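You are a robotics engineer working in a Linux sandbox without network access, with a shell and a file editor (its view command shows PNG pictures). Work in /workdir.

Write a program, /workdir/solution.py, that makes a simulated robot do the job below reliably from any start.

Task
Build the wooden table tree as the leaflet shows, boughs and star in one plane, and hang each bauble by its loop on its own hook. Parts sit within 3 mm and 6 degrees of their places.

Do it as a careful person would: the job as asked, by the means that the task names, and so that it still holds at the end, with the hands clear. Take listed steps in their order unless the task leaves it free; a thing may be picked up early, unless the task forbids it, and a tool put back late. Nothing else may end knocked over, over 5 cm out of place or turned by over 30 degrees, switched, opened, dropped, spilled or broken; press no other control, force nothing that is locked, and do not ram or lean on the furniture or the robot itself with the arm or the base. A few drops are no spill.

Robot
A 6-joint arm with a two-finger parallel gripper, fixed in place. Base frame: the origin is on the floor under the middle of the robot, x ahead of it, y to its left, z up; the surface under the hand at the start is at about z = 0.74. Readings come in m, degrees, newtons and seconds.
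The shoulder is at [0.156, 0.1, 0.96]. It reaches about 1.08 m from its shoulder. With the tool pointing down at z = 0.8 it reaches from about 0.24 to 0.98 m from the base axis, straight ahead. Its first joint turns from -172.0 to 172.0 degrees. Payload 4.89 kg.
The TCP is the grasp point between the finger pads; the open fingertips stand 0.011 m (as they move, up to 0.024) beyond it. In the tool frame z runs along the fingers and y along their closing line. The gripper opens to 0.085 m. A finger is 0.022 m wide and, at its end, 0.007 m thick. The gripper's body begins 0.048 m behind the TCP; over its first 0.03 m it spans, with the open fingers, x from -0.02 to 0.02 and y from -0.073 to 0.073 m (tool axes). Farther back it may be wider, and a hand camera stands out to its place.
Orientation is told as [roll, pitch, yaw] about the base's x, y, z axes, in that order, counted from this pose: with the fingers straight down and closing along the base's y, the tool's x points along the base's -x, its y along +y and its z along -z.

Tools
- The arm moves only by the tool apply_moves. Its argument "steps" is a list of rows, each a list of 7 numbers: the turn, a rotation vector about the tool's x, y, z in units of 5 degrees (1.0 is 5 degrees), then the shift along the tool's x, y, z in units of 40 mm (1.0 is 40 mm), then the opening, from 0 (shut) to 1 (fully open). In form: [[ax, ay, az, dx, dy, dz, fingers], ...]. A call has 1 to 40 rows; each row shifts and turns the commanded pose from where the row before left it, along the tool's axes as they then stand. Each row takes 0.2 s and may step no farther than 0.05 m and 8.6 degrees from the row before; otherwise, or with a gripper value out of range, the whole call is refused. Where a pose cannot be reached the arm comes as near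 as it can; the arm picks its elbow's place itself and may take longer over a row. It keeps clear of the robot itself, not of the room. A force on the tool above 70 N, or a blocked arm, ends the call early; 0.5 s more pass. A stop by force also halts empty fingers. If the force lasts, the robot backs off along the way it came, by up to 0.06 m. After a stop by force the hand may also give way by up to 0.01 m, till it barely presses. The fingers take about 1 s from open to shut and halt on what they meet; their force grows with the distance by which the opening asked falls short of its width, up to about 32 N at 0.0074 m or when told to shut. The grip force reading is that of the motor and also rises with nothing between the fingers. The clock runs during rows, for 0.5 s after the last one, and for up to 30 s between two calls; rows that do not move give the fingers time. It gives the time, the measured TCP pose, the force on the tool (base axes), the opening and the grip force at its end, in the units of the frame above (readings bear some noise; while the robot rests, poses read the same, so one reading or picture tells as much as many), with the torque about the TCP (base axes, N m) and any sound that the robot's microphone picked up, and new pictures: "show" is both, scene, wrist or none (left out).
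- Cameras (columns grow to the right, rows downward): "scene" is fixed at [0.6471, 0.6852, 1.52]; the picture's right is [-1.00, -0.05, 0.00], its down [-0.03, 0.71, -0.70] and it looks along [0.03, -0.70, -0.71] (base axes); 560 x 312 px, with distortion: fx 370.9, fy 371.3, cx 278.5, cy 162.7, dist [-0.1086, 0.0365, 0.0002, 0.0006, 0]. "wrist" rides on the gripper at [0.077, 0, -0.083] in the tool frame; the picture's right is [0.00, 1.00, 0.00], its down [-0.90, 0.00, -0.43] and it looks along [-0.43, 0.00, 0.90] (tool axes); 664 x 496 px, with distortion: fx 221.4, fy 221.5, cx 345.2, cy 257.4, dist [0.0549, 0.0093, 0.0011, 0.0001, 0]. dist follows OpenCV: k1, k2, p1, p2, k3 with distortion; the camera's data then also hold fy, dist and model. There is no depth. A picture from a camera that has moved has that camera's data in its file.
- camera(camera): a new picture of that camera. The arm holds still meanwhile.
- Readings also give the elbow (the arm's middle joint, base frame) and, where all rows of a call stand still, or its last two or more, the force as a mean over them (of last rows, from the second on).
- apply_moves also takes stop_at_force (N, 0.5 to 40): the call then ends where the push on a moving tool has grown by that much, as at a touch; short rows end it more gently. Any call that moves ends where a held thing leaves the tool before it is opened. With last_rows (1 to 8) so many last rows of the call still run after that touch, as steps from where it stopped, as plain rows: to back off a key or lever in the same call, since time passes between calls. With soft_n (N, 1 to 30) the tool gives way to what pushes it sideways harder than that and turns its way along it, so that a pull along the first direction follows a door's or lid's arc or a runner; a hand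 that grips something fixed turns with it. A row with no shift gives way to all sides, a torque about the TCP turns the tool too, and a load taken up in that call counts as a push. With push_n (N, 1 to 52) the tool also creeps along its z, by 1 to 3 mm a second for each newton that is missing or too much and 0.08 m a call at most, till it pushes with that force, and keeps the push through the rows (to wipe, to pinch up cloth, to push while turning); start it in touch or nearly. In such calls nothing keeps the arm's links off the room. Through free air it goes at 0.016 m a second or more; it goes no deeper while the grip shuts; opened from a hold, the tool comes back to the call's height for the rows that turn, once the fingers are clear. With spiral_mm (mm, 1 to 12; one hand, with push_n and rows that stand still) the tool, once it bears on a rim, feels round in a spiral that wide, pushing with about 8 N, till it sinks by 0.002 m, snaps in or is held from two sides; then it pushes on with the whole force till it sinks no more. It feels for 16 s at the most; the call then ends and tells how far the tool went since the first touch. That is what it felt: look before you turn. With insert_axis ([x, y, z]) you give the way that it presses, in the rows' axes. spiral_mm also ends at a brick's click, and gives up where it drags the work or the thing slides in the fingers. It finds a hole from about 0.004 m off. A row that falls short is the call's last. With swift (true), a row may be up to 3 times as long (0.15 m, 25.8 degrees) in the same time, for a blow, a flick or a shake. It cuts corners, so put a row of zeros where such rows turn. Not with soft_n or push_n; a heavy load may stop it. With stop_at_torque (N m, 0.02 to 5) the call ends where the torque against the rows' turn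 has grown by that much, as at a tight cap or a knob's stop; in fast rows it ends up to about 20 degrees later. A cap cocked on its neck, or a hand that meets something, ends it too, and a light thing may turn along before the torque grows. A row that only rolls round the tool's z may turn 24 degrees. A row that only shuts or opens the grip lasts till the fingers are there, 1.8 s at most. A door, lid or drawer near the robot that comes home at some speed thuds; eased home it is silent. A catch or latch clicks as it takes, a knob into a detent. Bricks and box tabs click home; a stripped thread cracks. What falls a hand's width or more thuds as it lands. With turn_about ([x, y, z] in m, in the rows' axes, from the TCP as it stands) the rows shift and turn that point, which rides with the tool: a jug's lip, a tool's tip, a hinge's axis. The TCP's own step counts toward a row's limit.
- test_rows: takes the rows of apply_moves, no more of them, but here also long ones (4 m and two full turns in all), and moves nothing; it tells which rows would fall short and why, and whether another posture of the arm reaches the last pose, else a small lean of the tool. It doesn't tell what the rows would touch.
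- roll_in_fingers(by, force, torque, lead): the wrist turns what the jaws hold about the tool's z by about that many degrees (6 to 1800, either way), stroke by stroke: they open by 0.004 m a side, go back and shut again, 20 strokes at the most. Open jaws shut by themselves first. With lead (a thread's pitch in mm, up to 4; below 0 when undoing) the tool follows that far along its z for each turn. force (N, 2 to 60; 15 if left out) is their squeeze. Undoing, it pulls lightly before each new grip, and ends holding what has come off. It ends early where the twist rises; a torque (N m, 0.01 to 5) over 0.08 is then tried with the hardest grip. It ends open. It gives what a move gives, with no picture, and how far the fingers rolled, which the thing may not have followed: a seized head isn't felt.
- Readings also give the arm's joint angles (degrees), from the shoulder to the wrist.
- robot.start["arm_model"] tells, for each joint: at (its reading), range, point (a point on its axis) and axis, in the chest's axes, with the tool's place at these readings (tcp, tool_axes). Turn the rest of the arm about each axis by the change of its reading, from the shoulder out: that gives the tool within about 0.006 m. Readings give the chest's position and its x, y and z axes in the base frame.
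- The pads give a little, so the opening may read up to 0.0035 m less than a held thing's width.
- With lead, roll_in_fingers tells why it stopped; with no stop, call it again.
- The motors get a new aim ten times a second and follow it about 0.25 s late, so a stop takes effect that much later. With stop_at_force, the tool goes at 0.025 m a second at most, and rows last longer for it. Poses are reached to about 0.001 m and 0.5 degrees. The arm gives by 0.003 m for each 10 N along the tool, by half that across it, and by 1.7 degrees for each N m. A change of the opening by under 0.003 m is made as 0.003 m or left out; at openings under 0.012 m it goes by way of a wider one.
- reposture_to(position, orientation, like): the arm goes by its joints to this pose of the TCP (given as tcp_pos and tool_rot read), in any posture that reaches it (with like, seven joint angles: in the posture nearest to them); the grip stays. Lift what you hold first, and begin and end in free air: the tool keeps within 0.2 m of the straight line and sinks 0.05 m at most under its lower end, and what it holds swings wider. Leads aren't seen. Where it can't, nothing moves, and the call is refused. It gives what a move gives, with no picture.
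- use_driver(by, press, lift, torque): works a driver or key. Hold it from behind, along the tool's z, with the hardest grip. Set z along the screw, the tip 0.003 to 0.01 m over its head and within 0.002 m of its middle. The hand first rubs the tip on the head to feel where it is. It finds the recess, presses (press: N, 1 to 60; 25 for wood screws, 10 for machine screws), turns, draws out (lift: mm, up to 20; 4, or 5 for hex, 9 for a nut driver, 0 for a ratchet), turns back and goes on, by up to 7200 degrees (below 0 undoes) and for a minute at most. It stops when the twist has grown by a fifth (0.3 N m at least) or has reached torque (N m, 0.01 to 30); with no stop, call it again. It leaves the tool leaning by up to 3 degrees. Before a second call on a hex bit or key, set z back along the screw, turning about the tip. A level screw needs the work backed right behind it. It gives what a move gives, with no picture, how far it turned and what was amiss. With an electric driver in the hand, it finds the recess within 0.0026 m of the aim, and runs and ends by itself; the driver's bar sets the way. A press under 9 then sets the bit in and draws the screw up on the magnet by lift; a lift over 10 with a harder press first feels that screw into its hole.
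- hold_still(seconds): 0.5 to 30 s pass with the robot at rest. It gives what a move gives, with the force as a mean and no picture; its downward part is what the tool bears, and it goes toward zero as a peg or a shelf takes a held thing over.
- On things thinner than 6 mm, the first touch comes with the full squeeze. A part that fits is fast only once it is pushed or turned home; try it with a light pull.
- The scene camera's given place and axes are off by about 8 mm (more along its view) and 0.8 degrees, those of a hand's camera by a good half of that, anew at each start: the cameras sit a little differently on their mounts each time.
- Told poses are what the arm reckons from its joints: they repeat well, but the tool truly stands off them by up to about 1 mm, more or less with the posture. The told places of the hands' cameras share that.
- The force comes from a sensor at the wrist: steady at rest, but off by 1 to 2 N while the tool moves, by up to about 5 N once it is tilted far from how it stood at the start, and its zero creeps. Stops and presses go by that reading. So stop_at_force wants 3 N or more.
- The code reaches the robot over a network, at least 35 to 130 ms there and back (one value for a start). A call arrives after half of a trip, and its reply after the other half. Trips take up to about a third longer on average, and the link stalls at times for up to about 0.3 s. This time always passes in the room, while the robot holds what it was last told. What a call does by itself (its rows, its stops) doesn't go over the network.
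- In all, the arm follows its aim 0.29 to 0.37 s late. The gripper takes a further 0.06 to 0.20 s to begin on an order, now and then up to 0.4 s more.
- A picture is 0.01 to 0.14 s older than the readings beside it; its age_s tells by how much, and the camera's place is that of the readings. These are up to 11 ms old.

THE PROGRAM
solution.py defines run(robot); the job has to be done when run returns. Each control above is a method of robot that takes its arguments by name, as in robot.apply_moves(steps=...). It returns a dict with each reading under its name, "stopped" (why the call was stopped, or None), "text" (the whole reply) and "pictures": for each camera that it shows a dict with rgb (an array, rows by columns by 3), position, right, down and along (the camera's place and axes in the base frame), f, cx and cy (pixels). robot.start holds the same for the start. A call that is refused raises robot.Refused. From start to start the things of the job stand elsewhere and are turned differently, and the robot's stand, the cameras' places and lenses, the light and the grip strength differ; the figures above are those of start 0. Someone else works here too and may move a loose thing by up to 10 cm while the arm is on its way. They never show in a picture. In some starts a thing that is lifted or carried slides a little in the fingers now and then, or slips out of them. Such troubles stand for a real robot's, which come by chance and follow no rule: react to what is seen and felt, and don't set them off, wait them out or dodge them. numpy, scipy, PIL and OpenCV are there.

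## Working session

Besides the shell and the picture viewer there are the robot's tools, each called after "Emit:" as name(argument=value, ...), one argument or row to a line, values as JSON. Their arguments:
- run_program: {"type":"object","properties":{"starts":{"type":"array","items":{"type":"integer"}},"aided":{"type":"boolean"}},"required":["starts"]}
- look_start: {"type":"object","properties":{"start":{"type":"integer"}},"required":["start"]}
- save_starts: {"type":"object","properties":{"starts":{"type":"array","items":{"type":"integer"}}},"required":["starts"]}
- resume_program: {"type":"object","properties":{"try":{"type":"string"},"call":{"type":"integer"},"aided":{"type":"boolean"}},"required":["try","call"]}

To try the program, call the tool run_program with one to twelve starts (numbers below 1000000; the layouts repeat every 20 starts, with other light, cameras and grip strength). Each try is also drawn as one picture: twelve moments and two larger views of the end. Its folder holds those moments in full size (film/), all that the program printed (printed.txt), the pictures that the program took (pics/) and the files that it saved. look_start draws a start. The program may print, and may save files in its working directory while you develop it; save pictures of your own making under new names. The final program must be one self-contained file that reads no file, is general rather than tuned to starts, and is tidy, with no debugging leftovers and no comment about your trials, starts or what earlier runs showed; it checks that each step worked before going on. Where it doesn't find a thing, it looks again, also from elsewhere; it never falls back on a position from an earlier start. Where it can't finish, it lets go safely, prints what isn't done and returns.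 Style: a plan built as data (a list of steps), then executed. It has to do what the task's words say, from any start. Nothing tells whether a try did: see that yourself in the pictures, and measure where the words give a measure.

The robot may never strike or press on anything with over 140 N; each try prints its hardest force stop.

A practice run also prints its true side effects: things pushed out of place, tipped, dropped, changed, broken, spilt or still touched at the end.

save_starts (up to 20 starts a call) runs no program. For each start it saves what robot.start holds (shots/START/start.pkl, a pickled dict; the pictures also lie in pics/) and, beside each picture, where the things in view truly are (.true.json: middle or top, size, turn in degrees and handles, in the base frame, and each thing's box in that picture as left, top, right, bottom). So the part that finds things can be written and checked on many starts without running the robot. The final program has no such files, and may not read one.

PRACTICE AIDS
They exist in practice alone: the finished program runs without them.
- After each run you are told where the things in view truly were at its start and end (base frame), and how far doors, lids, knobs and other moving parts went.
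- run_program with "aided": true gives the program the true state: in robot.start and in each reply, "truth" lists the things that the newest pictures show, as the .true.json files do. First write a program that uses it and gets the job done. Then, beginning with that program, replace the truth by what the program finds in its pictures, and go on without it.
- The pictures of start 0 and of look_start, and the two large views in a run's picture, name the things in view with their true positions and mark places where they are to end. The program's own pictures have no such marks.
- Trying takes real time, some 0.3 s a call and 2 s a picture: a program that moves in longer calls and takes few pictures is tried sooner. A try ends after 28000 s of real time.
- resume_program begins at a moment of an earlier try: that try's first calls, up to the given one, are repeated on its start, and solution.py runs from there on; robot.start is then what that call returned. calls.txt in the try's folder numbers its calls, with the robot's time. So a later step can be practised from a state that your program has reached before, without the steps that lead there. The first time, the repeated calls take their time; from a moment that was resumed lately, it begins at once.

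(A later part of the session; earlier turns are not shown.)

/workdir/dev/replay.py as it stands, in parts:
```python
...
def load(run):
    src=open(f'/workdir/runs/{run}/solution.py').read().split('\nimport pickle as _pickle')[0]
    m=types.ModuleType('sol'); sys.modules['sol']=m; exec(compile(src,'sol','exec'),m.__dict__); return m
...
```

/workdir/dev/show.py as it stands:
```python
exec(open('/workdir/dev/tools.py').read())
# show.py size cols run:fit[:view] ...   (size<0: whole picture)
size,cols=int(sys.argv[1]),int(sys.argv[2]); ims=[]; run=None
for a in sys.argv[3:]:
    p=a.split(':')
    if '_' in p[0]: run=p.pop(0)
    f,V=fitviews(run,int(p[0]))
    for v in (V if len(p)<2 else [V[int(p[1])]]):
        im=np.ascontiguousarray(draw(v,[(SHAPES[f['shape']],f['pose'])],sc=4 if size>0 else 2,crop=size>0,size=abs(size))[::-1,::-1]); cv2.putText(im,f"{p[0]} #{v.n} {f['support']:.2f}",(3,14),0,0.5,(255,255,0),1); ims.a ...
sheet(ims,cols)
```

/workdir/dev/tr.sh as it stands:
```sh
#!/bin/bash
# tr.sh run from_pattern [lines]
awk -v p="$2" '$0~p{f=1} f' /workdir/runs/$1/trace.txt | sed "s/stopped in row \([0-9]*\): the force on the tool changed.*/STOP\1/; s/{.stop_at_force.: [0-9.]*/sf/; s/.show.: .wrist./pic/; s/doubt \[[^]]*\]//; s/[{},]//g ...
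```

Emit:
run_program(
  starts=[23,24,25,26,27,28,33,34,35,36,37,38],
  aided=true,
)

```text
start 23: the program ran to its end; ended at 447 s after 150 calls; force stops 0; side effects: bt silver0 is still touched; picture: runs/019_start23/film.png
truly, at the start (base frame, m): round tree foot middle [0.73, -0.077, 0.758], turned 106.0 degrees; stepped tree trunk middle [0.938, 0.016, 0.878], turned -138.0 degrees; tree star middle [0.569, -0.226, 0.802], turned -121.0 degrees; long fir bough middle [0.993, 0.19, 0.757], turned 107.0 degrees; looped red bauble middle [0.432, -0.111, 0.785], turned -121.0 degrees; looped red bauble middle [0.402, -0.162, 0.785], turned -121.0 degrees; medium fir bough middle [0.807, 0.197, 0.757], turned -50.0 degrees; looped silver bauble middle [0.48, -0.139, 0.785], turned -121.0 degrees; looped silver bauble middle [0.45, -0.191, 0.785], turned -121.0 degrees; short fir bough middle [0.627, 0.098, 0.757], turned 60.0 degrees; looped blue bauble middle [0.529, -0.167, 0.785], turned -121.0 degrees; looped blue bauble middle [0.498, -0.219, 0.785], turned -121.0 degrees
truly, at the end (base frame, m): round tree foot middle [0.73, -0.077, 0.758], turned 106.0 degrees; stepped tree trunk middle [0.73, -0.077, 0.879], turned -164.0 degrees; tree star middle [0.73, -0.077, 1.026], turned -164.0 degrees; long fir bough middle [0.73, -0.077, 0.845], turned -165.0 degrees; looped red bauble middle [0.85, -0.044, 0.81], turned 9.0 degrees; looped red bauble middle [0.609, -0.111, 0.81], turned -164.0 degrees; medium fir bough middle [0.73, -0.077, 0.909], turned 16.0 degrees; looped silver bauble middle [0.841, 0.0, 0.917], turned 15.0 degrees; looped silver bauble middle [0.45, -0.191, 0.785], turned -121.0 degrees; short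 fir bough middle [0.73, -0.077, 0.973], turned 16.0 degrees; looped blue bauble middle [0.529, -0.167, 0.785], turned -121.0 degrees; looped blue bauble middle [0.498, -0.219, 0.785], turned -121.0 degrees; trunk holder block middle [0.938, 0.016, 0.755], turned -138.0 degrees; tree leaflet middle [0.869, -0.275, 0.873], turned -135.0 degrees; pen pot middle [1.19, 0.009, 0.789], turned -135.0 degrees; stemmed pine cone middle [1.076, 0.284, 0.778], turned -135.0 degrees
Trying again: the foot is nowhere to be seen
Trying again: the silver bauble 1 does not sit in the fingers as it should
Trying again: the silver bauble 1 does not sit in the fingers as it should
Trying again: the silver bauble 1 does not sit in the fingers as it should
Stopped: the silver bauble 1 could not be put in its place
Not done: silver bauble 1, silver bauble 2, blue bauble 1, blue bauble 2

start 24: the program ran to its end; ended at 26 s after 8 calls; force stops 0; side effects: none; picture: runs/019_start24/film.png
truly, at the start (base frame, m): round tree foot middle [0.578, -0.181, 0.758], turned -24.0 degrees; stepped tree trunk middle [0.857, -0.097, 0.878], turned -136.0 degrees; tree star middle [0.509, -0.408, 0.802], turned -130.0 degrees; long fir bough middle [0.783, 0.116, 0.757], turned 138.0 degrees; looped red bauble middle [0.392, -0.272, 0.785], turned -130.0 degrees; looped red bauble middle [0.354, -0.318, 0.785], turned -130.0 degrees; medium fir bough middle [0.705, 0.085, 0.757], turned -63.0 degrees; looped silver bauble middle [0.435, -0.308, 0.785], turned -130.0 degrees; looped silver bauble middle [0.397, -0.354, 0.785], turned -130.0 degrees; short fir bough middle [0.664, -0.001, 0.757], turned -40.0 degrees; looped blue bauble middle [0.478, -0.343,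 0.785], turned -130.0 degrees; looped blue bauble middle [0.44, -0.39, 0.785], turned -130.0 degrees; dimpled bauble board middle [0.438, -0.349, 0.753], turned -130.0 degrees; tree leaflet middle [0.761, -0.397, 0.873], turned -135.0 degrees; trunk holder block middle [0.857, -0.097, 0.755], turned -136.0 degrees
truly, at the end (base frame, m): round tree foot middle [0.578, -0.181, 0.758], turned -24.0 degrees; stepped tree trunk middle [0.857, -0.097, 0.878], turned -136.0 degrees; tree star middle [0.509, -0.408, 0.802], turned -130.0 degrees; long fir bough middle [0.783, 0.116, 0.757], turned 138.0 degrees; looped red bauble middle [0.392, -0.272, 0.785], turned -130.0 degrees; looped red bauble middle [0.354, -0.318, 0.785], turned -130.0 degrees; medium fir bough middle [0.705, 0.085, 0.757], turned -63.0 degrees; looped silver bauble middle [0.435, -0.308, 0.785], turned -130.0 degrees; looped silver bauble middle [0.397, -0.354, 0.785], turned -130.0 degrees; short fir bough middle [0.664, -0.001, 0.757], turned -40.0 degrees; looped blue bauble middle [0.478, -0.343, 0.785], turned -130.0 degrees; looped blue bauble middle [0.44, -0.39, 0.785], turned -130.0 degrees
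Stopped: out of reach, approached as far as the arm can
Not done: trunk, long bough, medium bough, short bough, star, red bauble 1, red bauble 2, silver bauble 1, silver bauble 2, blue bauble 1, blue bauble 2

start 25: the program ran to its end; ended at 366 s after 128 calls; force stops 0; side effects: bt red0 is still touched; picture: runs/019_start25/film.png
truly, at the start (base frame, m): round tree foot middle [0.33, -0.472, 0.758], turned 138.0 degrees; stepped tree trunk middle [0.524, -0.571, 0.878], turned -151.0 degrees; tree star middle [0.132, -0.665, 0.802], turned -173.0 degrees; long fir bough middle [0.723, -0.547, 0.757], turned -113.0 degrees; looped red bauble middle [0.14, -0.486, 0.785], turned -173.0 degrees; looped red bauble middle [0.08, -0.493, 0.785], turned -173.0 degrees; medium fir bough middle [0.63, -0.469, 0.757], turned -90.0 degrees; looped silver bauble middle [0.147, -0.542, 0.785], turned -173.0 degrees; looped silver bauble middle [0.087, -0.549, 0.785], turned -173.0 degrees; short fir bough middle [0.533, -0.404, 0.757], turned 72.0 degrees; looped blue bauble middle [0.154, -0.597, 0.785], turned -173.0 degrees; looped blue bauble middle [0.094, -0.605, 0.785], turned -173.0 degrees; dimpled bauble board middle [0.12, -0.574, 0.753], turned -173.0 degrees; tree leaflet middle [0.308, -0.819, 0.873], turned 180.0 degrees
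truly, at the end (base frame, m): round tree foot middle [0.328, -0.473, 0.758], turned 136.0 degrees; stepped tree trunk middle [0.329, -0.473, 0.879], turned -134.0 degrees; tree star middle [0.329, -0.473, 1.026], turned 47.0 degrees; long fir bough middle [0.328, -0.473, 0.845], turned 47.0 degrees; looped red bauble middle [0.405, -0.328, 0.891], turned -134.0 degrees; medium fir bough middle [0.328, -0.473, 0.909], turned 48.0 degrees; looped silver bauble middle [0.147, -0.542, 0.785], turned -173.0 degrees; looped silver bauble middle [0.087, -0.549, 0.785], turned -173.0 degrees; short fir bough middle [0.328, -0.473, 0.973], turned -133.0 degrees; looped blue bauble middle [0.154, -0.597, 0.785], turned -173.0 degrees; looped blue bauble middle [0.094, -0.605, 0.785], turned -173.0 degrees; trunk holder block middle [0.524, -0.571, 0.755], turned -151.0 degrees; dimpled bauble board middle [0.12, -0.574, 0.753], turned -173.0 degrees
Trying again: the red bauble 1 does not sit in the fingers as it should
Trying again: the red bauble 1 does not sit in the fingers as it should
Trying again: the red bauble 1 does not sit in the fingers as it should
Trying again: the red bauble 1 does not sit in the fingers as it should
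Stopped: the red bauble 1 could not be put in its place
Not done: red bauble 1, red bauble 2, silver bauble 1, silver bauble 2, blue bauble 1, blue bauble 2

start 26: the program ran to its end; ended at 504 s after 173 calls; force stops 0; side effects: none; picture: runs/019_start26/film.png
truly, at the start (base frame, m): round tree foot middle [0.629, -0.082, 0.758], turned -87.0 degrees; stepped tree trunk middle [0.852, 0.022, 0.878], turned -142.0 degrees; tree star middle [0.487, -0.27, 0.802], turned -144.0 degrees; long fir bough middle [0.843, 0.247, 0.757], turned -41.0 degrees; looped red bauble middle [0.408, -0.109, 0.785], turned -144.0 degrees; looped red bauble middle [0.359, -0.145, 0.785], turned -144.0 degrees; medium fir bough middle [0.752, 0.176, 0.757], turned 124.0 degrees; looped silver bauble middle [0.441, -0.155, 0.785], turned -144.0 degrees; looped silver bauble middle [0.392, -0.19, 0.785], turned -144.0 degrees; short fir bough middle [0.692, 0.149, 0.757], turned -44.0 degrees; looped blue bauble middle [0.474, -0.2, 0.785], turned -144.0 degrees; looped blue bauble middle [0.425, -0.235, 0.785], turned -144.0 degrees
truly, at the end (base frame, m): round tree foot middle [0.629, -0.082, 0.758], turned -87.0 degrees; stepped tree trunk middle [0.629, -0.082, 0.879], turned -177.0 degrees; tree star middle [0.629, -0.082, 1.026], turned -87.0 degrees; long fir bough middle [0.628, -0.082, 0.845], turned 93.0 degrees; looped red bauble middle [0.621, 0.042, 0.81], turned -86.0 degrees; looped red bauble middle [0.637, -0.207, 0.81], turned 93.0 degrees; medium fir bough middle [0.629, -0.082, 0.909], turned -86.0 degrees; looped silver bauble middle [0.623, 0.01, 0.874], turned 94.0 degrees; looped silver bauble middle [0.636,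 -0.175, 0.875], turned -86.0 degrees; short fir bough middle [0.629, -0.082, 0.973], turned 93.0 degrees; looped blue bauble middle [0.625, -0.021, 0.938], turned 92.0 degrees; looped blue bauble middle [0.632, -0.143, 0.938], turned -87.0 degrees; tree leaflet middle [0.781, -0.294, 0.873], turned -135.0 degrees; dimpled bauble board middle [0.433, -0.196, 0.753], turned -144.0 degrees; trunk holder block middle [0.852, 0.022, 0.755], turned -142.0 degrees
The tree is built and its baubles hang.

start 27: the program ran to its end; ended at 526 s after 171 calls; force stops 0; side effects: none; picture: runs/019_start27/film.png
truly, at the start (base frame, m): round tree foot middle [0.554, -0.084, 0.758], turned -19.0 degrees; stepped tree trunk middle [0.833, -0.005, 0.878], turned -152.0 degrees; tree star middle [0.475, -0.348, 0.802], turned -131.0 degrees; long fir bough middle [0.832, 0.208, 0.757], turned 111.0 degrees; looped red bauble middle [0.361, -0.209, 0.785], turned -131.0 degrees; looped red bauble middle [0.321, -0.254, 0.785], turned -131.0 degrees; medium fir bough middle [0.714, 0.158, 0.757], turned -32.0 degrees; looped silver bauble middle [0.403, -0.246, 0.785], turned -131.0 degrees; looped silver bauble middle [0.364, -0.291, 0.785], turned -131.0 degrees; short fir bough middle [0.654, 0.04, 0.757], turned -36.0 degrees; looped blue bauble middle [0.445, -0.282, 0.785], turned -131.0 degrees; looped blue bauble middle [0.406, -0.328, 0.785], turned -131.0 degrees
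truly, at the end (base frame, m): round tree foot middle [0.554, -0.084, 0.758], turned -19.0 degrees; stepped tree trunk middle [0.554, -0.084, 0.879], turned -110.0 degrees; tree star middle [0.554, -0.084, 1.026], turned -110.0 degrees; long fir bough middle [0.554, -0.084, 0.845], turned -110.0 degrees; looped red bauble middle [0.597, 0.033, 0.81], turned 70.0 degrees; looped red bauble middle [0.512, -0.201, 0.81], turned 70.0 degrees; medium fir bough middle [0.554, -0.084, 0.909], turned 70.0 degrees; looped silver bauble middle [0.586, 0.004, 0.874], turned 70.0 degrees; looped silver bauble middle [0.522, -0.171, 0.874], turned 70.0 degrees; short fir bough middle [0.554, -0.084, 0.973], turned -110.0 degrees; looped blue bauble middle [0.575, -0.027, 0.938], turned 68.0 degrees; looped blue bauble middle [0.533, -0.141, 0.938], turned 68.0 degrees; dimpled bauble board middle [0.405, -0.287, 0.753], turned -131.0 degrees; tree leaflet middle [0.73, -0.345, 0.873], turned -137.0 degrees; trunk holder block middle [0.833, -0.005, 0.755], turned -152.0 degrees
The tree is built and its baubles hang.

start 28: the program ran to its end; ended at 567 s after 183 calls; force stops 0; side effects: none; picture: runs/019_start28/film.png
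truly, at the start (base frame, m): round tree foot middle [0.647, -0.015, 0.758], turned -138.0 degrees; stepped tree trunk middle [0.945, -0.035, 0.878], turned -142.0 degrees; tree star middle [0.488, -0.224, 0.802], turned -145.0 degrees; long fir bough middle [0.859, 0.255, 0.757], turned -52.0 degrees; looped red bauble middle [0.411, -0.062, 0.785], turned -145.0 degrees; looped red bauble middle [0.361, -0.097, 0.785], turned -145.0 degrees; medium fir bough middle [0.83, 0.171, 0.757], turned -55.0 degrees; looped silver bauble middle [0.443, -0.108, 0.785], turned -145.0 degrees; looped silver bauble middle [0.394, -0.143, 0.785], turned -145.0 degrees; short fir bough middle [0.692, 0.141, 0.757], turned -58.0 degrees; looped blue bauble middle [0.475, -0.154, 0.785], turned -145.0 degrees; looped blue bauble middle [0.426, -0.188, 0.785], turned -145.0 degrees
truly, at the end (base frame, m): round tree foot middle [0.648, -0.015, 0.758], turned -139.0 degrees; stepped tree trunk middle [0.648, -0.015, 0.879], turned -49.0 degrees; tree star middle [0.648, -0.016, 1.026], turned -138.0 degrees; long fir bough middle [0.648, -0.016, 0.845], turned 42.0 degrees; looped red bauble middle [0.74, 0.068, 0.81], turned -126.0 degrees; looped red bauble middle [0.555, -0.099, 0.81], turned 41.0 degrees; medium fir bough middle [0.648, -0.016, 0.909], turned 41.0 degrees; looped silver bauble middle [0.718, 0.045, 0.874], turned 42.0 degrees; looped silver bauble middle [0.579, -0.077, 0.875], turned 41.0 degrees; short fir bough middle [0.648, -0.016, 0.973], turned 41.0 degrees; looped blue bauble middle [0.695, 0.023, 0.939], turned 40.0 degrees; looped blue bauble middle [0.602, -0.055, 0.938], turned -139.0 degrees; tree leaflet middle [0.746, -0.242, 0.873],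 turned -128.0 degrees; dimpled bauble board middle [0.436, -0.15, 0.753], turned -145.0 degrees; trunk holder block middle [0.945, -0.035, 0.755], turned -142.0 degrees
The tree is built and its baubles hang.

start 33: the program ran to its end; ended at 221 s after 70 calls; force stops 0; side effects: bt long is still touched; picture: runs/019_start33/film.png
truly, at the start (base frame, m): round tree foot middle [0.273, -0.503, 0.758], turned -162.0 degrees; stepped tree trunk middle [0.474, -0.698, 0.878], turned -168.0 degrees; tree star middle [0.054, -0.553, 0.802], turned 180.0 degrees; long fir bough middle [0.577, -0.542, 0.757], turned 97.0 degrees; looped red bauble middle [0.084, -0.376, 0.785], turned 180.0 degrees; looped red bauble middle [0.024, -0.376, 0.785], turned 180.0 degrees; medium fir bough middle [0.506, -0.512, 0.757], turned -95.0 degrees; looped silver bauble middle [0.084, -0.432, 0.785], turned 180.0 degrees; looped silver bauble middle [0.024, -0.432, 0.785], turned 180.0 degrees; short fir bough middle [0.424, -0.469, 0.757], turned -102.0 degrees; looped blue bauble middle [0.084, -0.488, 0.785], turned 180.0 degrees; looped blue bauble middle [0.024, -0.488, 0.785], turned 180.0 degrees; dimpled bauble board middle [0.054, -0.461, 0.753], turned 180.0 degrees; tree leaflet middle [0.167, -0.782, 0.873], turned 177.0 degrees
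truly, at the end (base frame, m): round tree foot middle [0.268, -0.491, 0.758], turned -162.0 degrees; stepped tree trunk middle [0.331, -0.593, 0.778], turned 116.0 degrees; tree star middle [0.054, -0.553, 0.802], turned 180.0 degrees; long fir bough middle [0.288, -0.546, 1.059], turned -161.0 degrees; looped red bauble middle [0.084, -0.376, 0.785], turned 180.0 degrees; looped red bauble middle [0.024, -0.376, 0.785], turned 180.0 degrees; medium fir bough middle [0.506, -0.512, 0.757], turned -95.0 degrees; looped silver bauble middle [0.084, -0.432, 0.785], turned 180.0 degrees; looped silver bauble middle [0.024, -0.432, 0.785], turned 180.0 degrees; short fir bough middle [0.424, -0.469, 0.757], turned -102.0 degrees; looped blue bauble middle [0.084, -0.488, 0.785], turned 180.0 degrees; looped blue bauble middle [0.024, -0.488, 0.785], turned 180.0 degrees; tree leaflet middle [0.167, -0.782, 0.873], turned 177.0 degrees; dimpled bauble board middle [0.054, -0.461, 0.753], turned 180.0 degrees; trunk holder block middle [0.474, -0.698, 0.755], turned -168.0 degrees
Trying again: the long bough sticks before it is home
Trying again: the foot is nowhere to be seen
Trying again: the foot is nowhere to be seen
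Trying again: the foot is nowhere to be seen
Stopped: the long bough could not be put in its place
Not done: long bough, medium bough, short bough, star, red bauble 1, red bauble 2, silver bauble 1, silver bauble 2, blue bauble 1, blue bauble 2

start 34: the program ran to its end; ended at 535 s after 174 calls; force stops 0; side effects: none; picture: runs/019_start34/film.png
truly, at the start (base frame, m): round tree foot middle [0.586, -0.226, 0.758], turned -111.0 degrees; stepped tree trunk middle [0.835, -0.095, 0.878], turned -132.0 degrees; tree star middle [0.428, -0.386, 0.802], turned -134.0 degrees; long fir bough middle [0.842, 0.131, 0.757], turned -34.0 degrees; looped red bauble middle [0.322, -0.241, 0.785], turned -134.0 degrees; looped red bauble middle [0.28, -0.284, 0.785], turned -134.0 degrees; medium fir bough middle [0.717, 0.094, 0.757], turned 115.0 degrees; looped silver bauble middle [0.362, -0.281, 0.785], turned -134.0 degrees; looped silver bauble middle [0.32, -0.324, 0.785], turned -134.0 degrees; short fir bough middle [0.655, -0.083, 0.757], turned -43.0 degrees; looped blue bauble middle [0.402, -0.32, 0.785], turned -134.0 degrees; looped blue bauble middle [0.36, -0.363, 0.785], turned -134.0 degrees; capless gold bauble middle [0.843, 0.305, 0.782], turned -135.0 degrees
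truly, at the end (base frame, m): round tree foot middle [0.586, -0.227, 0.758], turned -111.0 degrees; stepped tree trunk middle [0.586, -0.227, 0.879], turned -20.0 degrees; tree star middle [0.586, -0.226, 1.026], turned 70.0 degrees; long fir bough middle [0.587, -0.227, 0.845], turned 70.0 degrees; looped red bauble middle [0.63, -0.11, 0.81], turned 69.0 degrees; looped red bauble middle [0.543, -0.344, 0.81], turned 70.0 degrees; medium fir bough middle [0.587, -0.227, 0.909], turned -110.0 degrees; looped silver bauble middle [0.619, -0.14, 0.874], turned 71.0 degrees; looped silver bauble middle [0.555, -0.314, 0.874], turned 66.0 degrees; short fir bough middle [0.587, -0.227, 0.973], turned 70.0 degrees; looped blue bauble middle [0.608, -0.17, 0.938], turned 66.0 degrees; looped blue bauble middle [0.565, -0.284, 0.938], turned 69.0 degrees; tree leaflet middle [0.761, -0.397, 0.873], turned -135.0 degrees; dimpled bauble board middle [0.362, -0.322, 0.753], turned -134.0 degrees; trunk holder block middle [0.835, -0.095, 0.755], turned -132.0 degrees
The tree is built and its baubles hang.

start 35: the program ran to its end; ended at 642 s after 200 calls; force stops 0; side effects: none; picture: runs/019_start35/film.png
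truly, at the start (base frame, m): round tree foot middle [0.542, -0.163, 0.758], turned -33.0 degrees; stepped tree trunk middle [0.854, -0.099, 0.878], turned -107.0 degrees; tree star middle [0.505, -0.425, 0.802], turned -135.0 degrees; long fir bough middle [0.848, 0.062, 0.757], turned 130.0 degrees; looped red bauble middle [0.401, -0.279, 0.785], turned -135.0 degrees; looped red bauble middle [0.358, -0.321, 0.785], turned -135.0 degrees; medium fir bough middle [0.729, 0.044, 0.757], turned 122.0 degrees; looped silver bauble middle [0.44, -0.318, 0.785], turned -135.0 degrees; looped silver bauble middle [0.398, -0.361, 0.785], turned -135.0 degrees; short fir bough middle [0.69, -0.103, 0.757], turned 142.0 degrees; looped blue bauble middle [0.48, -0.358, 0.785], turned -135.0 degrees; looped blue bauble middle [0.437, -0.4, 0.785], turned -135.0 degrees; dimpled bauble board middle [0.44, -0.36, 0.753], turned -135.0 degrees; tree leaflet middle [0.743, -0.424, 0.873], turned -135.0 degrees
truly, at the end (base frame, m): round tree foot middle [0.542, -0.163, 0.758], turned -33.0 degrees; stepped tree trunk middle [0.542, -0.163, 0.879], turned -123.0 degrees; tree star middle [0.542, -0.163, 1.026], turned -122.0 degrees; long fir bough middle [0.542, -0.163, 0.845], turned -123.0 degrees; looped red bauble middle [0.61, -0.059, 0.81], turned 56.0 degrees; looped red bauble middle [0.474, -0.268, 0.81], turned 58.0 degrees; medium fir bough middle [0.542, -0.163, 0.909], turned -123.0 degrees; looped silver bauble middle [0.593, -0.085, 0.874], turned 58.0 degrees; looped silver bauble middle [0.491, -0.241, 0.874], turned -125.0 degrees; short fir bough middle [0.542, -0.163, 0.973], turned 57.0 degrees; looped blue bauble middle [0.575, -0.112, 0.938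], turned 54.0 degrees; looped blue bauble middle [0.508, -0.214, 0.938], turned -125.0 degrees; dimpled bauble board middle [0.44, -0.36, 0.753], turned -135.0 degrees; tree leaflet middle [0.743, -0.424, 0.873], turned -135.0 degrees
Trying again: the foot is nowhere to be seen
Trying again: the foot is nowhere to be seen
The tree is built and its baubles hang.

start 36: the program ran to its end; ended at 522 s after 171 calls; force stops 0; side effects: none; picture: runs/019_start36/film.png
truly, at the start (base frame, m): round tree foot middle [0.657, -0.023, 0.758], turned 145.0 degrees; stepped tree trunk middle [0.876, 0.04, 0.878], turned -141.0 degrees; tree star middle [0.548, -0.283, 0.802], turned -157.0 degrees; long fir bough middle [0.999, 0.208, 0.757], turned 137.0 degrees; looped red bauble middle [0.505, -0.109, 0.785], turned -157.0 degrees; looped red bauble middle [0.45, -0.133, 0.785], turned -157.0 degrees; medium fir bough middle [0.875, 0.204, 0.757], turned -43.0 degrees; looped silver bauble middle [0.527, -0.16, 0.785], turned -157.0 degrees; looped silver bauble middle [0.472, -0.184, 0.785], turned -157.0 degrees; short fir bough middle [0.726, 0.144, 0.757], turned -39.0 degrees; looped blue bauble middle [0.55, -0.212, 0.785], turned -157.0 degrees; looped blue bauble middle [0.495, -0.235, 0.785], turned -157.0 degrees; dimpled bauble board middle [0.511, -0.199, 0.753], turned -157.0 degrees; tree leaflet middle [0.832, -0.255, 0.873], turned -135.0 degrees; trunk holder block middle [0.876, 0.04, 0.755], turned -141.0 degrees
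truly, at the end (base frame, m): round tree foot middle [0.657, -0.023, 0.758], turned 145.0 degrees; stepped tree trunk middle [0.657, -0.023, 0.879], turned -125.0 degrees; tree star middle [0.658, -0.023, 1.026], turned -125.0 degrees; long fir bough middle [0.657, -0.024, 0.845], turned -125.0 degrees; looped red bauble middle [0.729, 0.079, 0.81], turned 64.0 degrees; looped red bauble middle [0.587, -0.126, 0.81], turned -126.0 degrees; medium fir bough middle [0.658, -0.024, 0.909], turned 55.0 degrees; looped silver bauble middle [0.711, 0.053, 0.874], turned 56.0 degrees; looped silver bauble middle [0.605, -0.1, 0.874], turned -123.0 degrees; short fir bough middle [0.658, -0.023, 0.973], turned 55.0 degrees; looped blue bauble middle [0.692, 0.027, 0.938], turned 53.0 degrees; looped blue bauble middle [0.623, -0.073, 0.938], turned -124.0 degrees; dimpled bauble board middle [0.512, -0.2, 0.753], turned -156.0 degrees; tree leaflet middle [0.832, -0.255, 0.873], turned -135.0 degrees; trunk holder block middle [0.876, 0.04, 0.755], turned -141.0 degrees
The tree is built and its baubles hang.

start 37: the program ran to its end; ended at 522 s after 174 calls; force stops 0; side effects: none; picture: runs/019_start37/film.png
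truly, at the start (base frame, m): round tree foot middle [0.629, -0.006, 0.758], turned -78.0 degrees; stepped tree trunk middle [0.777, 0.176, 0.878], turned -87.0 degrees; tree star middle [0.723, -0.198, 0.802], turned -73.0 degrees; long fir bough middle [0.67, 0.347, 0.757], turned -11.0 degrees; looped red bauble middle [0.545, -0.222, 0.785], turned -73.0 degrees; looped red bauble middle [0.563, -0.279, 0.785], turned -73.0 degrees; medium fir bough middle [0.606, 0.253, 0.757], turned 5.0 degrees; looped silver bauble middle [0.599, -0.205, 0.785], turned -73.0 degrees; looped silver bauble middle [0.616, -0.263, 0.785], turned -73.0 degrees; short fir bough middle [0.576, 0.179, 0.757], turned 178.0 degrees; looped blue bauble middle [0.652, -0.189, 0.785], turned -73.0 degrees; looped blue bauble middle [0.67, -0.246, 0.785], turned -73.0 degrees; capless gold bauble middle [0.53, 0.511, 0.782], turned -90.0 degrees; capless gold bauble middle [0.592, 0.511, 0.782], turned -90.0 degrees; capless red bauble middle [0.53, 0.583, 0.782], turned -90.0 degrees
truly, at the end (base frame, m): round tree foot middle [0.629, -0.006, 0.758], turned -78.0 degrees; stepped tree trunk middle [0.629, -0.006, 0.879], turned -79.0 degrees; tree star middle [0.629, -0.006, 1.026], turned -80.0 degrees; long fir bough middle [0.629, -0.006, 0.845], turned 101.0 degrees; looped red bauble middle [0.605, 0.116, 0.81], turned -81.0 degrees; looped red bauble middle [0.653, -0.128, 0.81], turned 100.0 degrees; medium fir bough middle [0.629, -0.006, 0.909], turned 102.0 degrees; looped silver bauble middle [0.611, 0.085, 0.874], turned -78.0 degrees; looped silver bauble middle [0.648, -0.097, 0.874], turned 102.0 degrees; short fir bough middle [0.629, -0.006, 0.973], turned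 -78.0 degrees; looped blue bauble middle [0.617, 0.053, 0.938], turned 99.0 degrees; looped blue bauble middle [0.641, -0.067, 0.938], turned -78.0 degrees; dimpled bauble board middle [0.635, -0.225, 0.753], turned -73.0 degrees; tree leaflet middle [0.941, -0.111, 0.873], turned -88.0 degrees; trunk holder block middle [0.777, 0.176, 0.755], turned -87.0 degrees
The tree is built and its baubles hang.

start 38: the program ran to its end; ended at 594 s after 187 calls; force stops 0; side effects: none; picture: runs/019_start38/film.png
truly, at the start (base frame, m): round tree foot middle [0.603, -0.197, 0.758], turned -47.0 degrees; stepped tree trunk middle [0.772, -0.113, 0.878], turned -155.0 degrees; tree star middle [0.494, -0.421, 0.802], turned -135.0 degrees; long fir bough middle [0.877, 0.019, 0.757], turned -51.0 degrees; looped red bauble middle [0.389, -0.275, 0.785], turned -135.0 degrees; looped red bauble middle [0.347, -0.318, 0.785], turned -135.0 degrees; medium fir bough middle [0.751, 0.052, 0.757], turned -45.0 degrees; looped silver bauble middle [0.429, -0.315, 0.785], turned -135.0 degrees; looped silver bauble middle [0.387, -0.357, 0.785], turned -135.0 degrees; short fir bough middle [0.583, 0.028, 0.757], turned 99.0 degrees; looped blue bauble middle [0.469, -0.354, 0.785], turned -135.0 degrees; looped blue bauble middle [0.426, -0.397, 0.785], turned -135.0 degrees; trunk holder block middle [0.772, -0.113, 0.755], turned -155.0 degrees; capless gold bauble middle [0.886, 0.262, 0.782], turned -135.0 degrees; capless gold bauble middle [0.93, 0.218, 0.782], turned -135.0 degrees
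truly, at the end (base frame, m): round tree foot middle [0.603, -0.197, 0.758], turned -47.0 degrees; stepped tree trunk middle [0.603, -0.197, 0.879], turned -137.0 degrees; tree star middle [0.603, -0.198, 1.026], turned -137.0 degrees; long fir bough middle [0.603, -0.198, 0.845], turned 43.0 degrees; looped red bauble middle [0.512, -0.283, 0.81], turned 43.0 degrees; medium fir bough middle [0.603, -0.197, 0.909], turned 44.0 degrees; looped silver bauble middle [0.536, -0.261, 0.874], turned 44.0 degrees; short fir bough middle [0.603, -0.198, 0.973], turned -137.0 degrees; looped blue bauble middle [0.647, -0.156, 0.938], turned 43.0 degrees; looped blue bauble middle [0.559, -0.239, 0.938], turned -138.0 degrees; dimpled bauble board middle [0.428, -0.356, 0.753], turned -135.0 degrees; tree leaflet middle [0.761, -0.397, 0.873], turned -135.0 degrees; trunk holder block middle [0.772, -0.113, 0.755], turned -154.0 degrees
Trying again: the foot is nowhere to be seen
The tree is built and its baubles hang.
```

```bash
cd /workdir; cat runs/019_start24/trace.txt | cut -c1-260; python3 - <<'E'
import pickle
L=pickle.load(open('/workdir/runs/019_start24/log.pkl','rb'))
for r in L[-3:]: print(r['text'][:900]); print()
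E
```

```text
== survey  after #0
    #1 t=1.5 4r  [ 543.7 -173.5 1150.4] F[-0.3, 0.3, -0.1] gap 0.0503   
    #2 t=3.4 6r {'show': 'wrist'} [ 495.9 -175.  1149.2] F[-0.2, 0.1, 0.1] gap 0.0503   
  find FOOT None 0.4s
    #3 t=6.0 8r {'show': 'wrist'} [ 529.5   24.6 1150.1] F[-0.3, 0.0, -0.4] gap 0.0503   
  find FOOT None 0.4s
    #4 t=9.4 12r {'show': 'wrist'} [ 382.6 -344.3 1150.3] F[-0.1, 0.4, -0.4] gap 0.0503   
  find FOOT None 0.5s
    #5 t=13.8 17r {'show': 'wrist'} [ 474.2  221.8 1151.6] F[-0.3, 0.3, -0.6] gap 0.0503   
  find FOOT None 0.2s
    #6 t=18.9 21r {'show': 'wrist'} [ 206.9 -447.7 1149.4] F[-0.4, 0.0, -0.2] gap 0.0503   
  find FOOT None 0.5s
    #7 t=24.8 24r {'show': 'wrist'} [ 308.7  398.1 1152.1] F[-0.4, -0.5, -0.1] gap 0.0503   
  find FOOT None 0.4s
    #8 t=26.2 26r {'show': 'wrist'} [ 285.2  339.4 1152.3] F[0.1, 0.5, 0.1] gap 0.0503  ["row 2 (row 2: the arm would meet the robot's body; short by 0.013 m and 2.0 degrees)"] 
!! survey: out of reach, approached as far as the arm can
real 36s cpu 2s
time: 18.9
tcp_pos: [0.2069, -0.4477, 1.1494]
tool_rot: [-0.2, -10.0, -71.7]
contact_force: [-0.4, 0.0, -0.2]
mean force: [-0.46, -0.49, 0.0]
wrist_torque: [0.02, -0.04, -0.01]
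finger_gap: 0.0503
finger_force: 0.1
joint angles: [-89.9, -11.2, 0.0, 102.0, 100.4, 87.1, -18.0]
elbow: [0.0671, 0.083, 1.3771]
joints allow a turn about the tool's z of: [190.0, -150.0]
chest position: [0.0, 0.0001, 0.9599]
chest axes: [[1.0, 0.0, 0.0], [0.0, 1.0, 0.0], [0.0, 0.0, 1.0]]

time: 24.8
tcp_pos: [0.3087, 0.3981, 1.1521]
tool_rot: [0.0, -10.2, 57.9]
contact_force: [-0.4, -0.5, -0.1]
mean force: [-0.5, 0.25, 0.12]
wrist_torque: [0.05, -0.05, 0.0]
finger_gap: 0.0503
finger_force: 0.0
joint angles: [39.7, -11.6, 0.0, 102.0, 100.1, 86.8, -18.0]
elbow: [-0.0103, -0.0491, 1.376]
joints allow a turn about the tool's z of: [190.0, -150.0]
chest position: [0.0, 0.0001, 0.9599]
chest axes: [[1.0, 0.0, 0.0], [0.0, 1.0, 0.0], [0.0, 0.0, 1.0]]

time: 26.2
tcp_pos: [0.2852, 0.3394, 1.1523]
tool_rot: [0.2, -10.4, 47.0]
contact_force: [0.1, 0.5, 0.1]
wrist_torque: [-0.06, 0.04, 0.0]
finger_gap: 0.0503
finger_force: 0.1
joint angles: [35.8, -20.9, 0.0, 108.6, 97.9, 87.8, -11.0]
elbow: [-0.067, -0.083, 1.3571]
out of reach, approached as far as the arm can: row 2 (row 2: the arm would meet the robot's body; short by 0.013 m and 2.0 degrees)
joints allow a turn about the tool's z of: [180.0, 0.0]
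chest position: [0.0, 0.0001, 0.9599]
chest axes: [[1.0, 0.0, 0.0], [0.0, 1.0, 0.0], [0.0, 0.0, 1.0]]
```

```bash
cd /workdir && dev/tr.sh 019_start33 "== take long" 70
```

```text
== take long bough after #29
 way long bough cost 0.24 n2 lean 30 grip [-28.28 0. 29.28] att [0. 0. 0.] 0.3s
 #30 t=109.4 36r pic [ 617.8 -509.7 818.1] F[-0.6 0.1 -0.3] gap 0.0444 
 #31 t=111.0 4r pic [ 573.6 -514.5 819.2] F[-0.7 0.2 -0.8] gap 0.0444 
 fit12 long bough v2 sup 0.78 moved [ 0.38 -0.26 0.39] [0. 0. 0.02] -> [ 576.55 -542.96 740.39] yaw -83.17 up [0. 0.]
 #32 t=115.0 15r sf pic [ 573.3 -514. 770.1] F[-1.0 0.3 0.4] gap 0.0444 
 fit13 long bough v1 sup 0.80 moved [-0.15 0.15 0.44] [ 0. 0. -0.03] -> [ 576.68 -542.8 740.84] yaw -83.20 up [0. 0.]
 fit14 long bough v3 sup 0.79 moved [-0.08 0.09 0.31] [ 0. 0. -0.03] -> [ 576.63 -542.87 740.7 ] yaw -83.20 up [0. 0.]
 #33 t=117.2 2r [ 573.3 -514. 770.2] F[-0.6 0.4 0.5] gap 0.024 
 #34 t=119.2 6r [ 573.1 -514.1 819.5] F[-1.3 -0.1 -1.0] gap 0.024 
== seat long bough after #34
 way long bough cost 0.00 n1 lean 30 grip [-29.06 0. 29.4 ] att [0. 0. 0.] 0.0s
 #35 t=127.2 35r pic [ 232.7 -470. 1071.7] F[-2.2 -0.8 1.5] gap 0.024 
 #36 t=129.0 5r pic [ 262. -554.1 1073.2] F[-2.2 -0.4 1.5] gap 0.024 
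 fit15 long bough v2 sup 0.64 moved [-1.19 0.58 0.05] [0.25 0.67 0.11] -> [-9.6 0.58 39.32] yaw 179.87 up [-29.06 -0.25]
 fit16 long bough v2 sup 0.64 moved [ 0.04 0.58 -1. ] [0.24 0.79 0.11] -> [-9.48 0.58 39.31] yaw 179.87 up [-29.16 -0.24]
 load [-1.19 0.58 0.05] [0.25 0.67 0.11]
 fit17 TRUNK v2 sup 0.88 moved [ 0.78 -0.18 -0.13] [ 0.01 -0.59 0.06] -> [ 272.36 -504.15 746.57] yaw 19.03 up [0.06 0.13]
 #37 t=132.1 3r [ 246.7 -513.4 1071.5] F[-1.4 -1.2 1.4] gap 0.024 
 #38 t=138.7 29r sf [ 246. -514.3 929.8] F[-1.8 -0.5 1.8] gap 0.024 
 #39 t=140.0 3r pic [ 246. -514.3 929.8] F[-1.8 -0.5 2.0] gap 0.024 
 fit18 long bough v1 sup 0.78 moved [ 0.88 -0.49 -0.17] [-0.12 -0.43 -0.13] -> [-10.28 0.09 39.92] yaw -179.98 up [-28.69 -0.13]
 fit19 long bough v1 sup 0.79 moved [-1.2 -0.47 -1.06] [-0.09 1.91 -0.12] -> [-10.34 0.11 39.94] yaw -179.98 up [-28.64 -0.17]
 load [ 0.88 -0.49 -0.17] [-0.12 -0.43 -0.13]
 #40 t=142.1 2r [ 245.4 -513. 924.8] F[-2.0 -0.7 2.2] gap 0.024 
 #41 t=144.8 10r sf [ 245.5 -513. 914.3] F[-1.8 -0.8 1.8] gap 0.024 
 #42 t=148.4 14r sf [ 245. -513.4 863.4] F[-0.9 0.0 5.1] gap 0.024 
 #43 t=150.0 9r sf [ 244.8 -513.6 863.1] F[-1.3 -0.4 4.2] gap 0.024 STOP5
 #44 t=152.6 9r [ 244.3 -513.5 863.2] F[-1.2 0.3 7.5] gap 0.024 
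 #45 t=154.2 8r sf [ 244.7 -513.6 863.2] F[-2.4 -0.6 3.2] gap 0.024 STOP5
 #46 t=156.8 9r [ 244.7 -513.7 863.1] F[-2.6 -0.7 8.5] gap 0.024 
 #47 t=158.2 8r sf [ 244.5 -514. 863.2] F[-2.1 -1.0 4.4] gap 0.024 STOP4
 #48 t=160.8 9r [ 245. -513.4 862.8] F[-2.0 -0.2 7.4] gap 0.024 
 #49 t=162.3 8r sf [ 244.6 -513.9 862.9] F[-1.0 -0.9 4.0] gap 0.024 STOP5
 #50 t=164.9 9r [ 244.7 -513.5 862.8] F[-1.8 -0.7 8.2] gap 0.024 
 #51 t=166.3 8r sf [ 244.5 -513.9 862.9] F[-1.7 -0.2 4.0] gap 0.024 STOP4
 #52 t=168.9 9r [ 244.6 -513.5 862.8] F[-2.1 -0.5 7.9] gap 0.024 
 #53 t=170.3 8r sf [ 244.6 -513.8 862.9] F[-1.3 0.1 3.5] gap 0.024 STOP4
 #54 t=172.9 9r [ 244.5 -513.3 862.7] F[-1.5 -0.3 7.1] gap 0.024 
!! seat: the long bough sticks before it is home
== recover long bough after #54
 #55 t=174.1 2r [ 244.5 -513.4 862.7] F[-1.5 -0.4 7.5] gap 0.024 
== seat long bough after #55
 way long bough cost 0.00 n1 lean 30 grip [-28.89 -0.04 29.41] att [0. 0. 0.] 0.0s
 #56 t=177.6 13r pic [ 231.9 -470.1 1069.8] F[-1.5 -1.4 2.0] gap 0.024 
 #57 t=179.3 5r pic [ 260.6 -555.9 1072.9] F[-2.6 -0.9 1.2] gap 0.024 
 fit20 long bough v2 sup 0.45 moved [ 0.28 -1.07 -0.06] [-1.02 -2.65 -0.69] -> [-10.49 -0.97 40.12] yaw -179.22 up [-26.37 0.91]
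 fit21 long bough v2 sup 0.80 moved [-0.54 0.39 -0.76] [-0.08 1.2 0.01] -> [-7.52 0.49 44.43] yaw -179.99 up [-28.69 -0.05]
 load SLID [-0.13 0.39 -5.29] [-0.08 0. 0.01]
 fit22 TRUNK v2 sup 0.32 moved [ 0.06 -0.96 0.01] [0.13 0.26 0.04] -> [ 272.73 -505.05 746.58] yaw 19.07 up [0.35 0.09]
== search foot after #57
 #58 t=186.4 22r pic [ 276.3 -494.1 1083.4] F[0.0 -0.6 -0.6] gap 0.024 
 #59 t=188.8 8r pic [ 269.1 -495.1 1083.3] F[-0.6 -0.5 -0.9] gap 0.024 
 #60 t=191.2 8r pic [ 263.7 -499.2 1083.4] F[-0.4 -0.7 0.0] gap 0.024 
 find FOOT None 1.1s
 #61 t=196.7 19r pic [ 281.9 -500.5 1083.3] F[0.6 0.1 -0.6] gap 0.024 
 #62 t=200.7 16r pic [ 266.1 -496.2 1083.7] F[-0.5 -0.7 0.1] gap 0.024 
 #63 t=203.7 11r pic [ 263.6 -508. 1083.6] F[-1.2 -0.1 -0.1] gap 0.024 
 find FOOT None 1.1s
!! search: the foot is nowhere to be seen
!! seat: the foot is nowhere to be seen
== recover long bough after #63
 #64 t=205.7 2r [ 263.6 -508. 1083.6] F[-1.0 -0.4 0.2] gap 0.024 
== seat long bough after #64
 way long bough cost 0.00 n1 lean 30 grip [-28.76 -0.47 34.7 ] att [0. 0. 0.] 0.0s
 #65 t=208.1 8r pic [ 231.1 -470.7 1077.2] F[-2.2 -0.5 1.1] gap 0.024 
 #66 t=209.8 5r pic [ 260.1 -555.7 1077.5] F[-1.3 -0.3 2.0] gap 0.024 
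 fit23 long bough v2 sup 0.50 moved [-0.02 1.85 0.03] [0.5 0.13 1.04] -> [-7.52 2.34 44.4 ] yaw 178.81 up [-28.81 -0.55]
 fit24 long bough v2 sup 0.88 moved [ 0.35 -0.29 -0.48] [-0.43 0.15 -0.07] -> [-1.24 0.22 53.23] yaw -179.90 up [-33.84 0.38]
 load SLID [ -1.03 -0.29 -10.76] [-0.43 6.15 -0.05]
```

```bash
cd /workdir && grep -n -B9 -A3 "== search" runs/019_start23/trace.txt | grep -v "^.*#.*t=" | cut -c1-200 | head -40; echo; dev/tr.sh 019_start23 "== take silver" 36
```

```text
268-== hang silver bauble 1 after #130
269-  way silver bauble 1 cost 0.20 n1 lean 24 grip [-3.69  0.08 18.35] att [  0.    12.56 179.56] 0.1s
273-  fit71 BAUBLE v2 sup 0.80 moved [-0.02  0.27  2.28] [0.45 0.11 0.96] doubt [0.27 0.14 0.18 0.58 0.92 6.74] -> [ 3.31  0.26 16.14] yaw 178.21 up [-23.82  -0.55]
274-  load SLID [-0.02  0.27  2.28] [0.45 0.11 0.96]
275-  fit72 medium bough v2 sup 0.62 moved [ 1.72  0.41 -0.23] [-0.35  0.61  0.31] doubt [1.76 0.5  0.56 1.19 0.38 0.3 ] -> [730.58 -76.85 891.7 ] yaw 16.27 up [1.01 0.59]
276:== search foot after #133

== take silver bauble 1 after #125
 way silver bauble 1 cost 0.40 n2 lean 25 grip [-3.39 0. 18.16] att [ 0. 12.56 179.56] 0.2s
 #126 t=368.7 18r pic [ 438.9 -120.2 845. ] F[1.0 0.8 0.6] gap 0.042 
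 #127 t=370.2 4r pic [ 478.6 -142.5 843.9] F[-0.1 0.8 0.8] gap 0.042 
 fit68 BAUBLE v2 sup 0.95 moved [ 0.33 0.4 -0.12] [ 0. -0.22 0.05] -> [ 479.79 -139.12 775.88] yaw 59.50 up [-0.11 -0.19]
 #128 t=373.9 15r sf pic [ 478.2 -142.7 794.4] F[0.3 0.5 1.4] gap 0.042 
 fit69 BAUBLE v1 sup 0.92 moved [-0.01 0. 0.17] [-0.06 1. 0.06] -> [ 479.78 -139.13 776.04] yaw 59.56 up [0.34 0.7 ]
 fit70 BAUBLE v3 sup 0.94 moved [-0.12 0.01 0.19] [ 0. -0.03 0.23] -> [ 479.71 -139.22 776.07] yaw 59.72 up [-0.12 -0.22]
 #129 t=375.6 2r [ 478.2 -142.7 794.6] F[0.3 0.2 1.8] gap 0.028 
 #130 t=377.5 6r [ 477.9 -142.3 844.8] F[0.4 0.4 0.3] gap 0.028 
== hang silver bauble 1 after #130
 way silver bauble 1 cost 0.20 n1 lean 24 grip [-3.69 0.08 18.35] att [ 0. 12.56 179.56] 0.1s
 #131 t=387.0 40r [813.6 11.5 930.4] F[-0.7 -0.4 0.0] gap 0.0277 
 #132 t=390.1 12r pic [840.1 -1.3 920.3] F[-0.3 -1.0 0.0] gap 0.0277 
 #133 t=391.4 3r pic [839. -0.1 920.4] F[-0.1 -0.9 0.1] gap 0.0277 
 fit71 BAUBLE v2 sup 0.80 moved [-0.02 0.27 2.28] [0.45 0.11 0.96] -> [ 3.31 0.26 16.14] yaw 178.21 up [-23.82 -0.55]
 load SLID [-0.02 0.27 2.28] [0.45 0.11 0.96]
 fit72 medium bough v2 sup 0.62 moved [ 1.72 0.41 -0.23] [-0.35 0.61 0.31] -> [730.58 -76.85 891.7 ] yaw 16.27 up [1.01 0.59]
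== search foot after #133
 #134 t=397.3 22r pic [ 685.4 -21.7 1016. ] F[-0.2 0.2 -0.2] gap 0.0277 
 #135 t=399.8 9r pic [589. -61.1 986.1] F[-0.5 1.2 0.0] gap 0.0277 
 #136 t=402.3 9r pic [ 617.8 -165. 986.8] F[-0.1 1.2 0.6] gap 0.0277 
 find FOOT None 1.0s
 #137 t=409.6 28r pic [ 737.5 -5.5 1014.3] F[-0.8 -0.2 -0.4] gap 0.0277 
 #138 t=414.6 21r pic [ 592.3 -110.8 987.1] F[-0.2 1.7 0.3] gap 0.0277 
 #139 t=419.0 18r pic [ 721. -149.5 1013.4] F[-0.2 0.1 0.2] gap 0.0277 
 find FOOT None 1.2s
!! search: the foot is nowhere to be seen
!! hang: the foot is nowhere to be seen
== recover silver bauble 1 after #139
 #140 t=420.9 2r [ 721. -149.5 1013.4] F[-0.2 0.3 0.6] gap 0.0277 
== hang silver bauble 1 after #140
 way silver bauble 1 cost 0.20 n1 lean 25 grip [-3.7 -0. 16.06] att [ 0. 12.56 179.56] 0.1s
 #141 t=430.6 40r [ 802.5 -53.5 1030. ] F[-0.2 -0.7 0.1] gap 0.0277 
 #142 t=433.1 9r pic [840.5 -0.3 917.7] F[-0.3 -0.8 -0.2] gap 0.0277 
 #143 t=434.4 3r pic [840.4 -1.5 918.5] F[-0.5 -1.0 -0.4] gap 0.0277 
```

```bash
cd /workdir && dev/tr.sh 019_start25 "== take red" 30; for n in 35 38; do grep -B6 -A1 "== search" runs/019_start$n/trace.txt | grep -v "^.*#.*t=" | sed 's/doubt \[[^]]*\]//' | cut -c1-200; done
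```

```text
== take red bauble 1 after #111
 way red bauble 1 cost 0.53 n1 lean 20 grip [-1.93 0. 18.08] att [ 0. 0. 180.] 0.1s
 #112 t=331.4 38r pic [ 136. -440.2 843.6] F[-0.1 -0.6 -0.1] gap 0.0423 
 #113 t=333.0 4r pic [ 141.4 -485. 843.8] F[-0.1 -0.2 -0.2] gap 0.0423 
 fit55 BAUBLE v2 sup 0.76 moved [ 0.3 -0.06 -0.09] [-0.25 -0.15 -0.31] -> [ 138.45 -485.44 775.91] yaw -173.12 up [ 0.18 -0.23]
 #114 t=336.8 15r sf pic [ 141. -484.9 794. ] F[0.0 0.1 0.3] gap 0.0423 
 fit56 BAUBLE v1 sup 0.60 moved [ 0.45 -0.18 0.28] [-0.68 0.57 0.7 ] -> [ 137.98 -485.32 776.19] yaw -172.42 up [-0.3 -0.97]
 fit57 BAUBLE v3 sup 0.68 moved [-0.08 -0.15 0.41] [-0.05 -0.59 0.23] -> [ 138.51 -485.28 776.32] yaw -172.88 up [ 0.78 -0.21]
 #115 t=338.5 2r [ 141. -484.9 794.1] F[-0.1 -0.2 0.3] gap 0.0276 
 #116 t=340.4 6r [ 141. -484.4 843.3] F[-0.3 -0.6 -0.4] gap 0.0276 
== hang red bauble 1 after #116
 way red bauble 1 cost 0.00 n1 lean 19 grip [-2.28 -0.04 17.71] att [ 0. 0. 180.] 0.2s
 #117 t=346.1 22r pic [ 468.9 -390.2 890.5] F[-0.6 0.0 0.0] gap 0.0276 
 #118 t=347.9 5r pic [ 402.9 -326.8 891.7] F[0.3 -0.2 0.1] gap 0.0276 
 fit58 BAUBLE v2 sup 0.43 moved [0. 0.79 0.32] [ 2.75 -0.11 0.59] -> [ 6.01 0.73 24.27] yaw 179.32 up [-18.69 -2.53]
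!! hang: the red bauble 1 does not sit in the fingers as it should
== recover red bauble 1 after #118
 #119 t=349.6 2r [ 403. -326.9 891.7] F[0.2 -0.2 0.1] gap 0.0276 
== hang red bauble 1 after #119
 way red bauble 1 cost 0.00 n1 lean 19 grip [-2.28 -0.04 17.71] att [ 0. 0. 180.] 0.0s
 #120 t=351.7 7r pic [ 468. -388. 891.5] F[0.1 -0.2 -0.4] gap 0.0276 
 #121 t=353.4 5r pic [ 403.2 -326.2 892.1] F[0.4 -0.2 0.4] gap 0.0276 
 fit59 BAUBLE v2 sup 0.39 moved [0. 0.98 0.54] [ 2.91 -0.14 0.52] -> [ 5.94 0.93 24.06] yaw 179.39 up [-18.66 -2.69]
!! hang: the red bauble 1 does not sit in the fingers as it should
== recover red bauble 1 after #121
 #122 t=355.2 2r [ 403.3 -326.3 892.1] F[0.2 0.0 0.1] gap 0.0276 
== hang red bauble 1 after #122
 way red bauble 1 cost 0.00 n1 lean 19 grip [-2.28 -0.04 17.71] att [ 0. 0. 180.] 0.0s
 #123 t=357.3 7r pic [ 468.5 -388.6 891.1] F[-0.1 -0.1 0.6] gap 0.0276 
 #124 t=359.0 5r pic [ 403.5 -326.5 892.5] F[0.4 0.0 -0.2] gap 0.0276 
  fit10 TRUNK v1 sup 0.95 moved [-0.14  0.18 -0.31] [-0.14 -0.38 -0.04]  -> [ 542.25 -162.5   745.85] yaw -33.28 up [-0.14  0.08]
== take long bough after #30
  way long bough cost 0.24 n2 lean 30 grip [-28.28   0.    29.28] att [0. 0. 0.] 0.1s
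  fit11 long bough v2 sup 0.31 moved [ 0.31 -0.71  0.06] [ 0.    0.   -0.55]  -> [847.49  62.2  740.06] yaw -51.18 up [0. 0.]
== search long bough after #32
--
  fit86 BAUBLE v2 sup 0.81 moved [-0.   -0.36  1.13] [-6.54  0.    1.26]  -> [ 4.47 -0.32 17.51] yaw 178.73 up [-28.55   6.26]
  load  [-0.   -0.36  1.13] [-6.54  0.    1.26]
  fit87 short bough v2 sup 0.00 moved [ 0. -0.  0.] [ 0. -0.  0.]  -> [ 543.08 -162.21  955.61] yaw 57.16 up [0.52 0.87]
== search foot after #163
--
  fit88 BAUBLE v2 sup 0.77 moved [-0.06  0.07 -1.2 ] [-7.62  0.01  1.27]  -> [ 5.13 -0.22 18.51] yaw 177.27 up [-28.51   5.88]
  load  [-0.06  0.23 -1.18] [ 0.38 -0.07  1.26]
  fit89 short bough v2 sup 0.00 moved [ 0. -0.  0.] [ 0. -0.  0.]  -> [ 543.08 -162.21  955.61] yaw 57.16 up [0.52 0.87]
== search foot after #173
  fit56 BAUBLE v2 sup 0.76 moved [ 0.01 -0.39 -1.16] [ 1.09  0.02 -0.38]  -> [ 4.64 -0.19 17.41] yaw -179.64 up [-28.43  -9.38]
  load  [ 0.01 -0.22  1.29] [ 9.09  0.05 -0.38]
  fit57 long bough v2 sup 0.59 moved [ 0.21 -0.88 -0.04] [-0.02 -0.15  1.07]  -> [ 601.86 -197.91  828.2 ] yaw 44.04 up [0.49 0.58]
== search foot after #110
```

```bash
cd /workdir && python3 dev/show.py -560 3 019_start23:72 019_start25:58 019_start35:87 019_start38:57 019_start33:17:0; cp v/a.png v/b.png; grep -E "fit7[3-9] " runs/019_start23/trace.txt | cut -c1-150; python3 dev/show.py 300 5 019_start25:55 56 58 019_start23:71 73 74:0
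```

```text
  fit73 BAUBLE v2 sup 0.47 moved [-0.02  0.16  0.51] [-5.27  0.02  0.1 ] doubt [0.29 0.2  0.23 0.91 0.97 7.37] -> [ 2.07  0.31 13.38] yaw 178.10 up [-
  fit74 BAUBLE v2 sup 0.47 moved [-0.02  0.38  0.6 ] [-5.1   0.02  0.16] doubt [0.29 0.2  0.25 0.92 0.98 7.44] -> [ 2.03  0.52 13.27] yaw 178.04 up [-
  fit75 BAUBLE v2 sup 0.42 moved [-0.02  0.23  0.82] [0.01 0.02 0.02] doubt [0.29 0.2  0.26 0.89 0.98 7.64] -> [ 1.96  0.46 13.11] yaw 178.19 up [-23.
```

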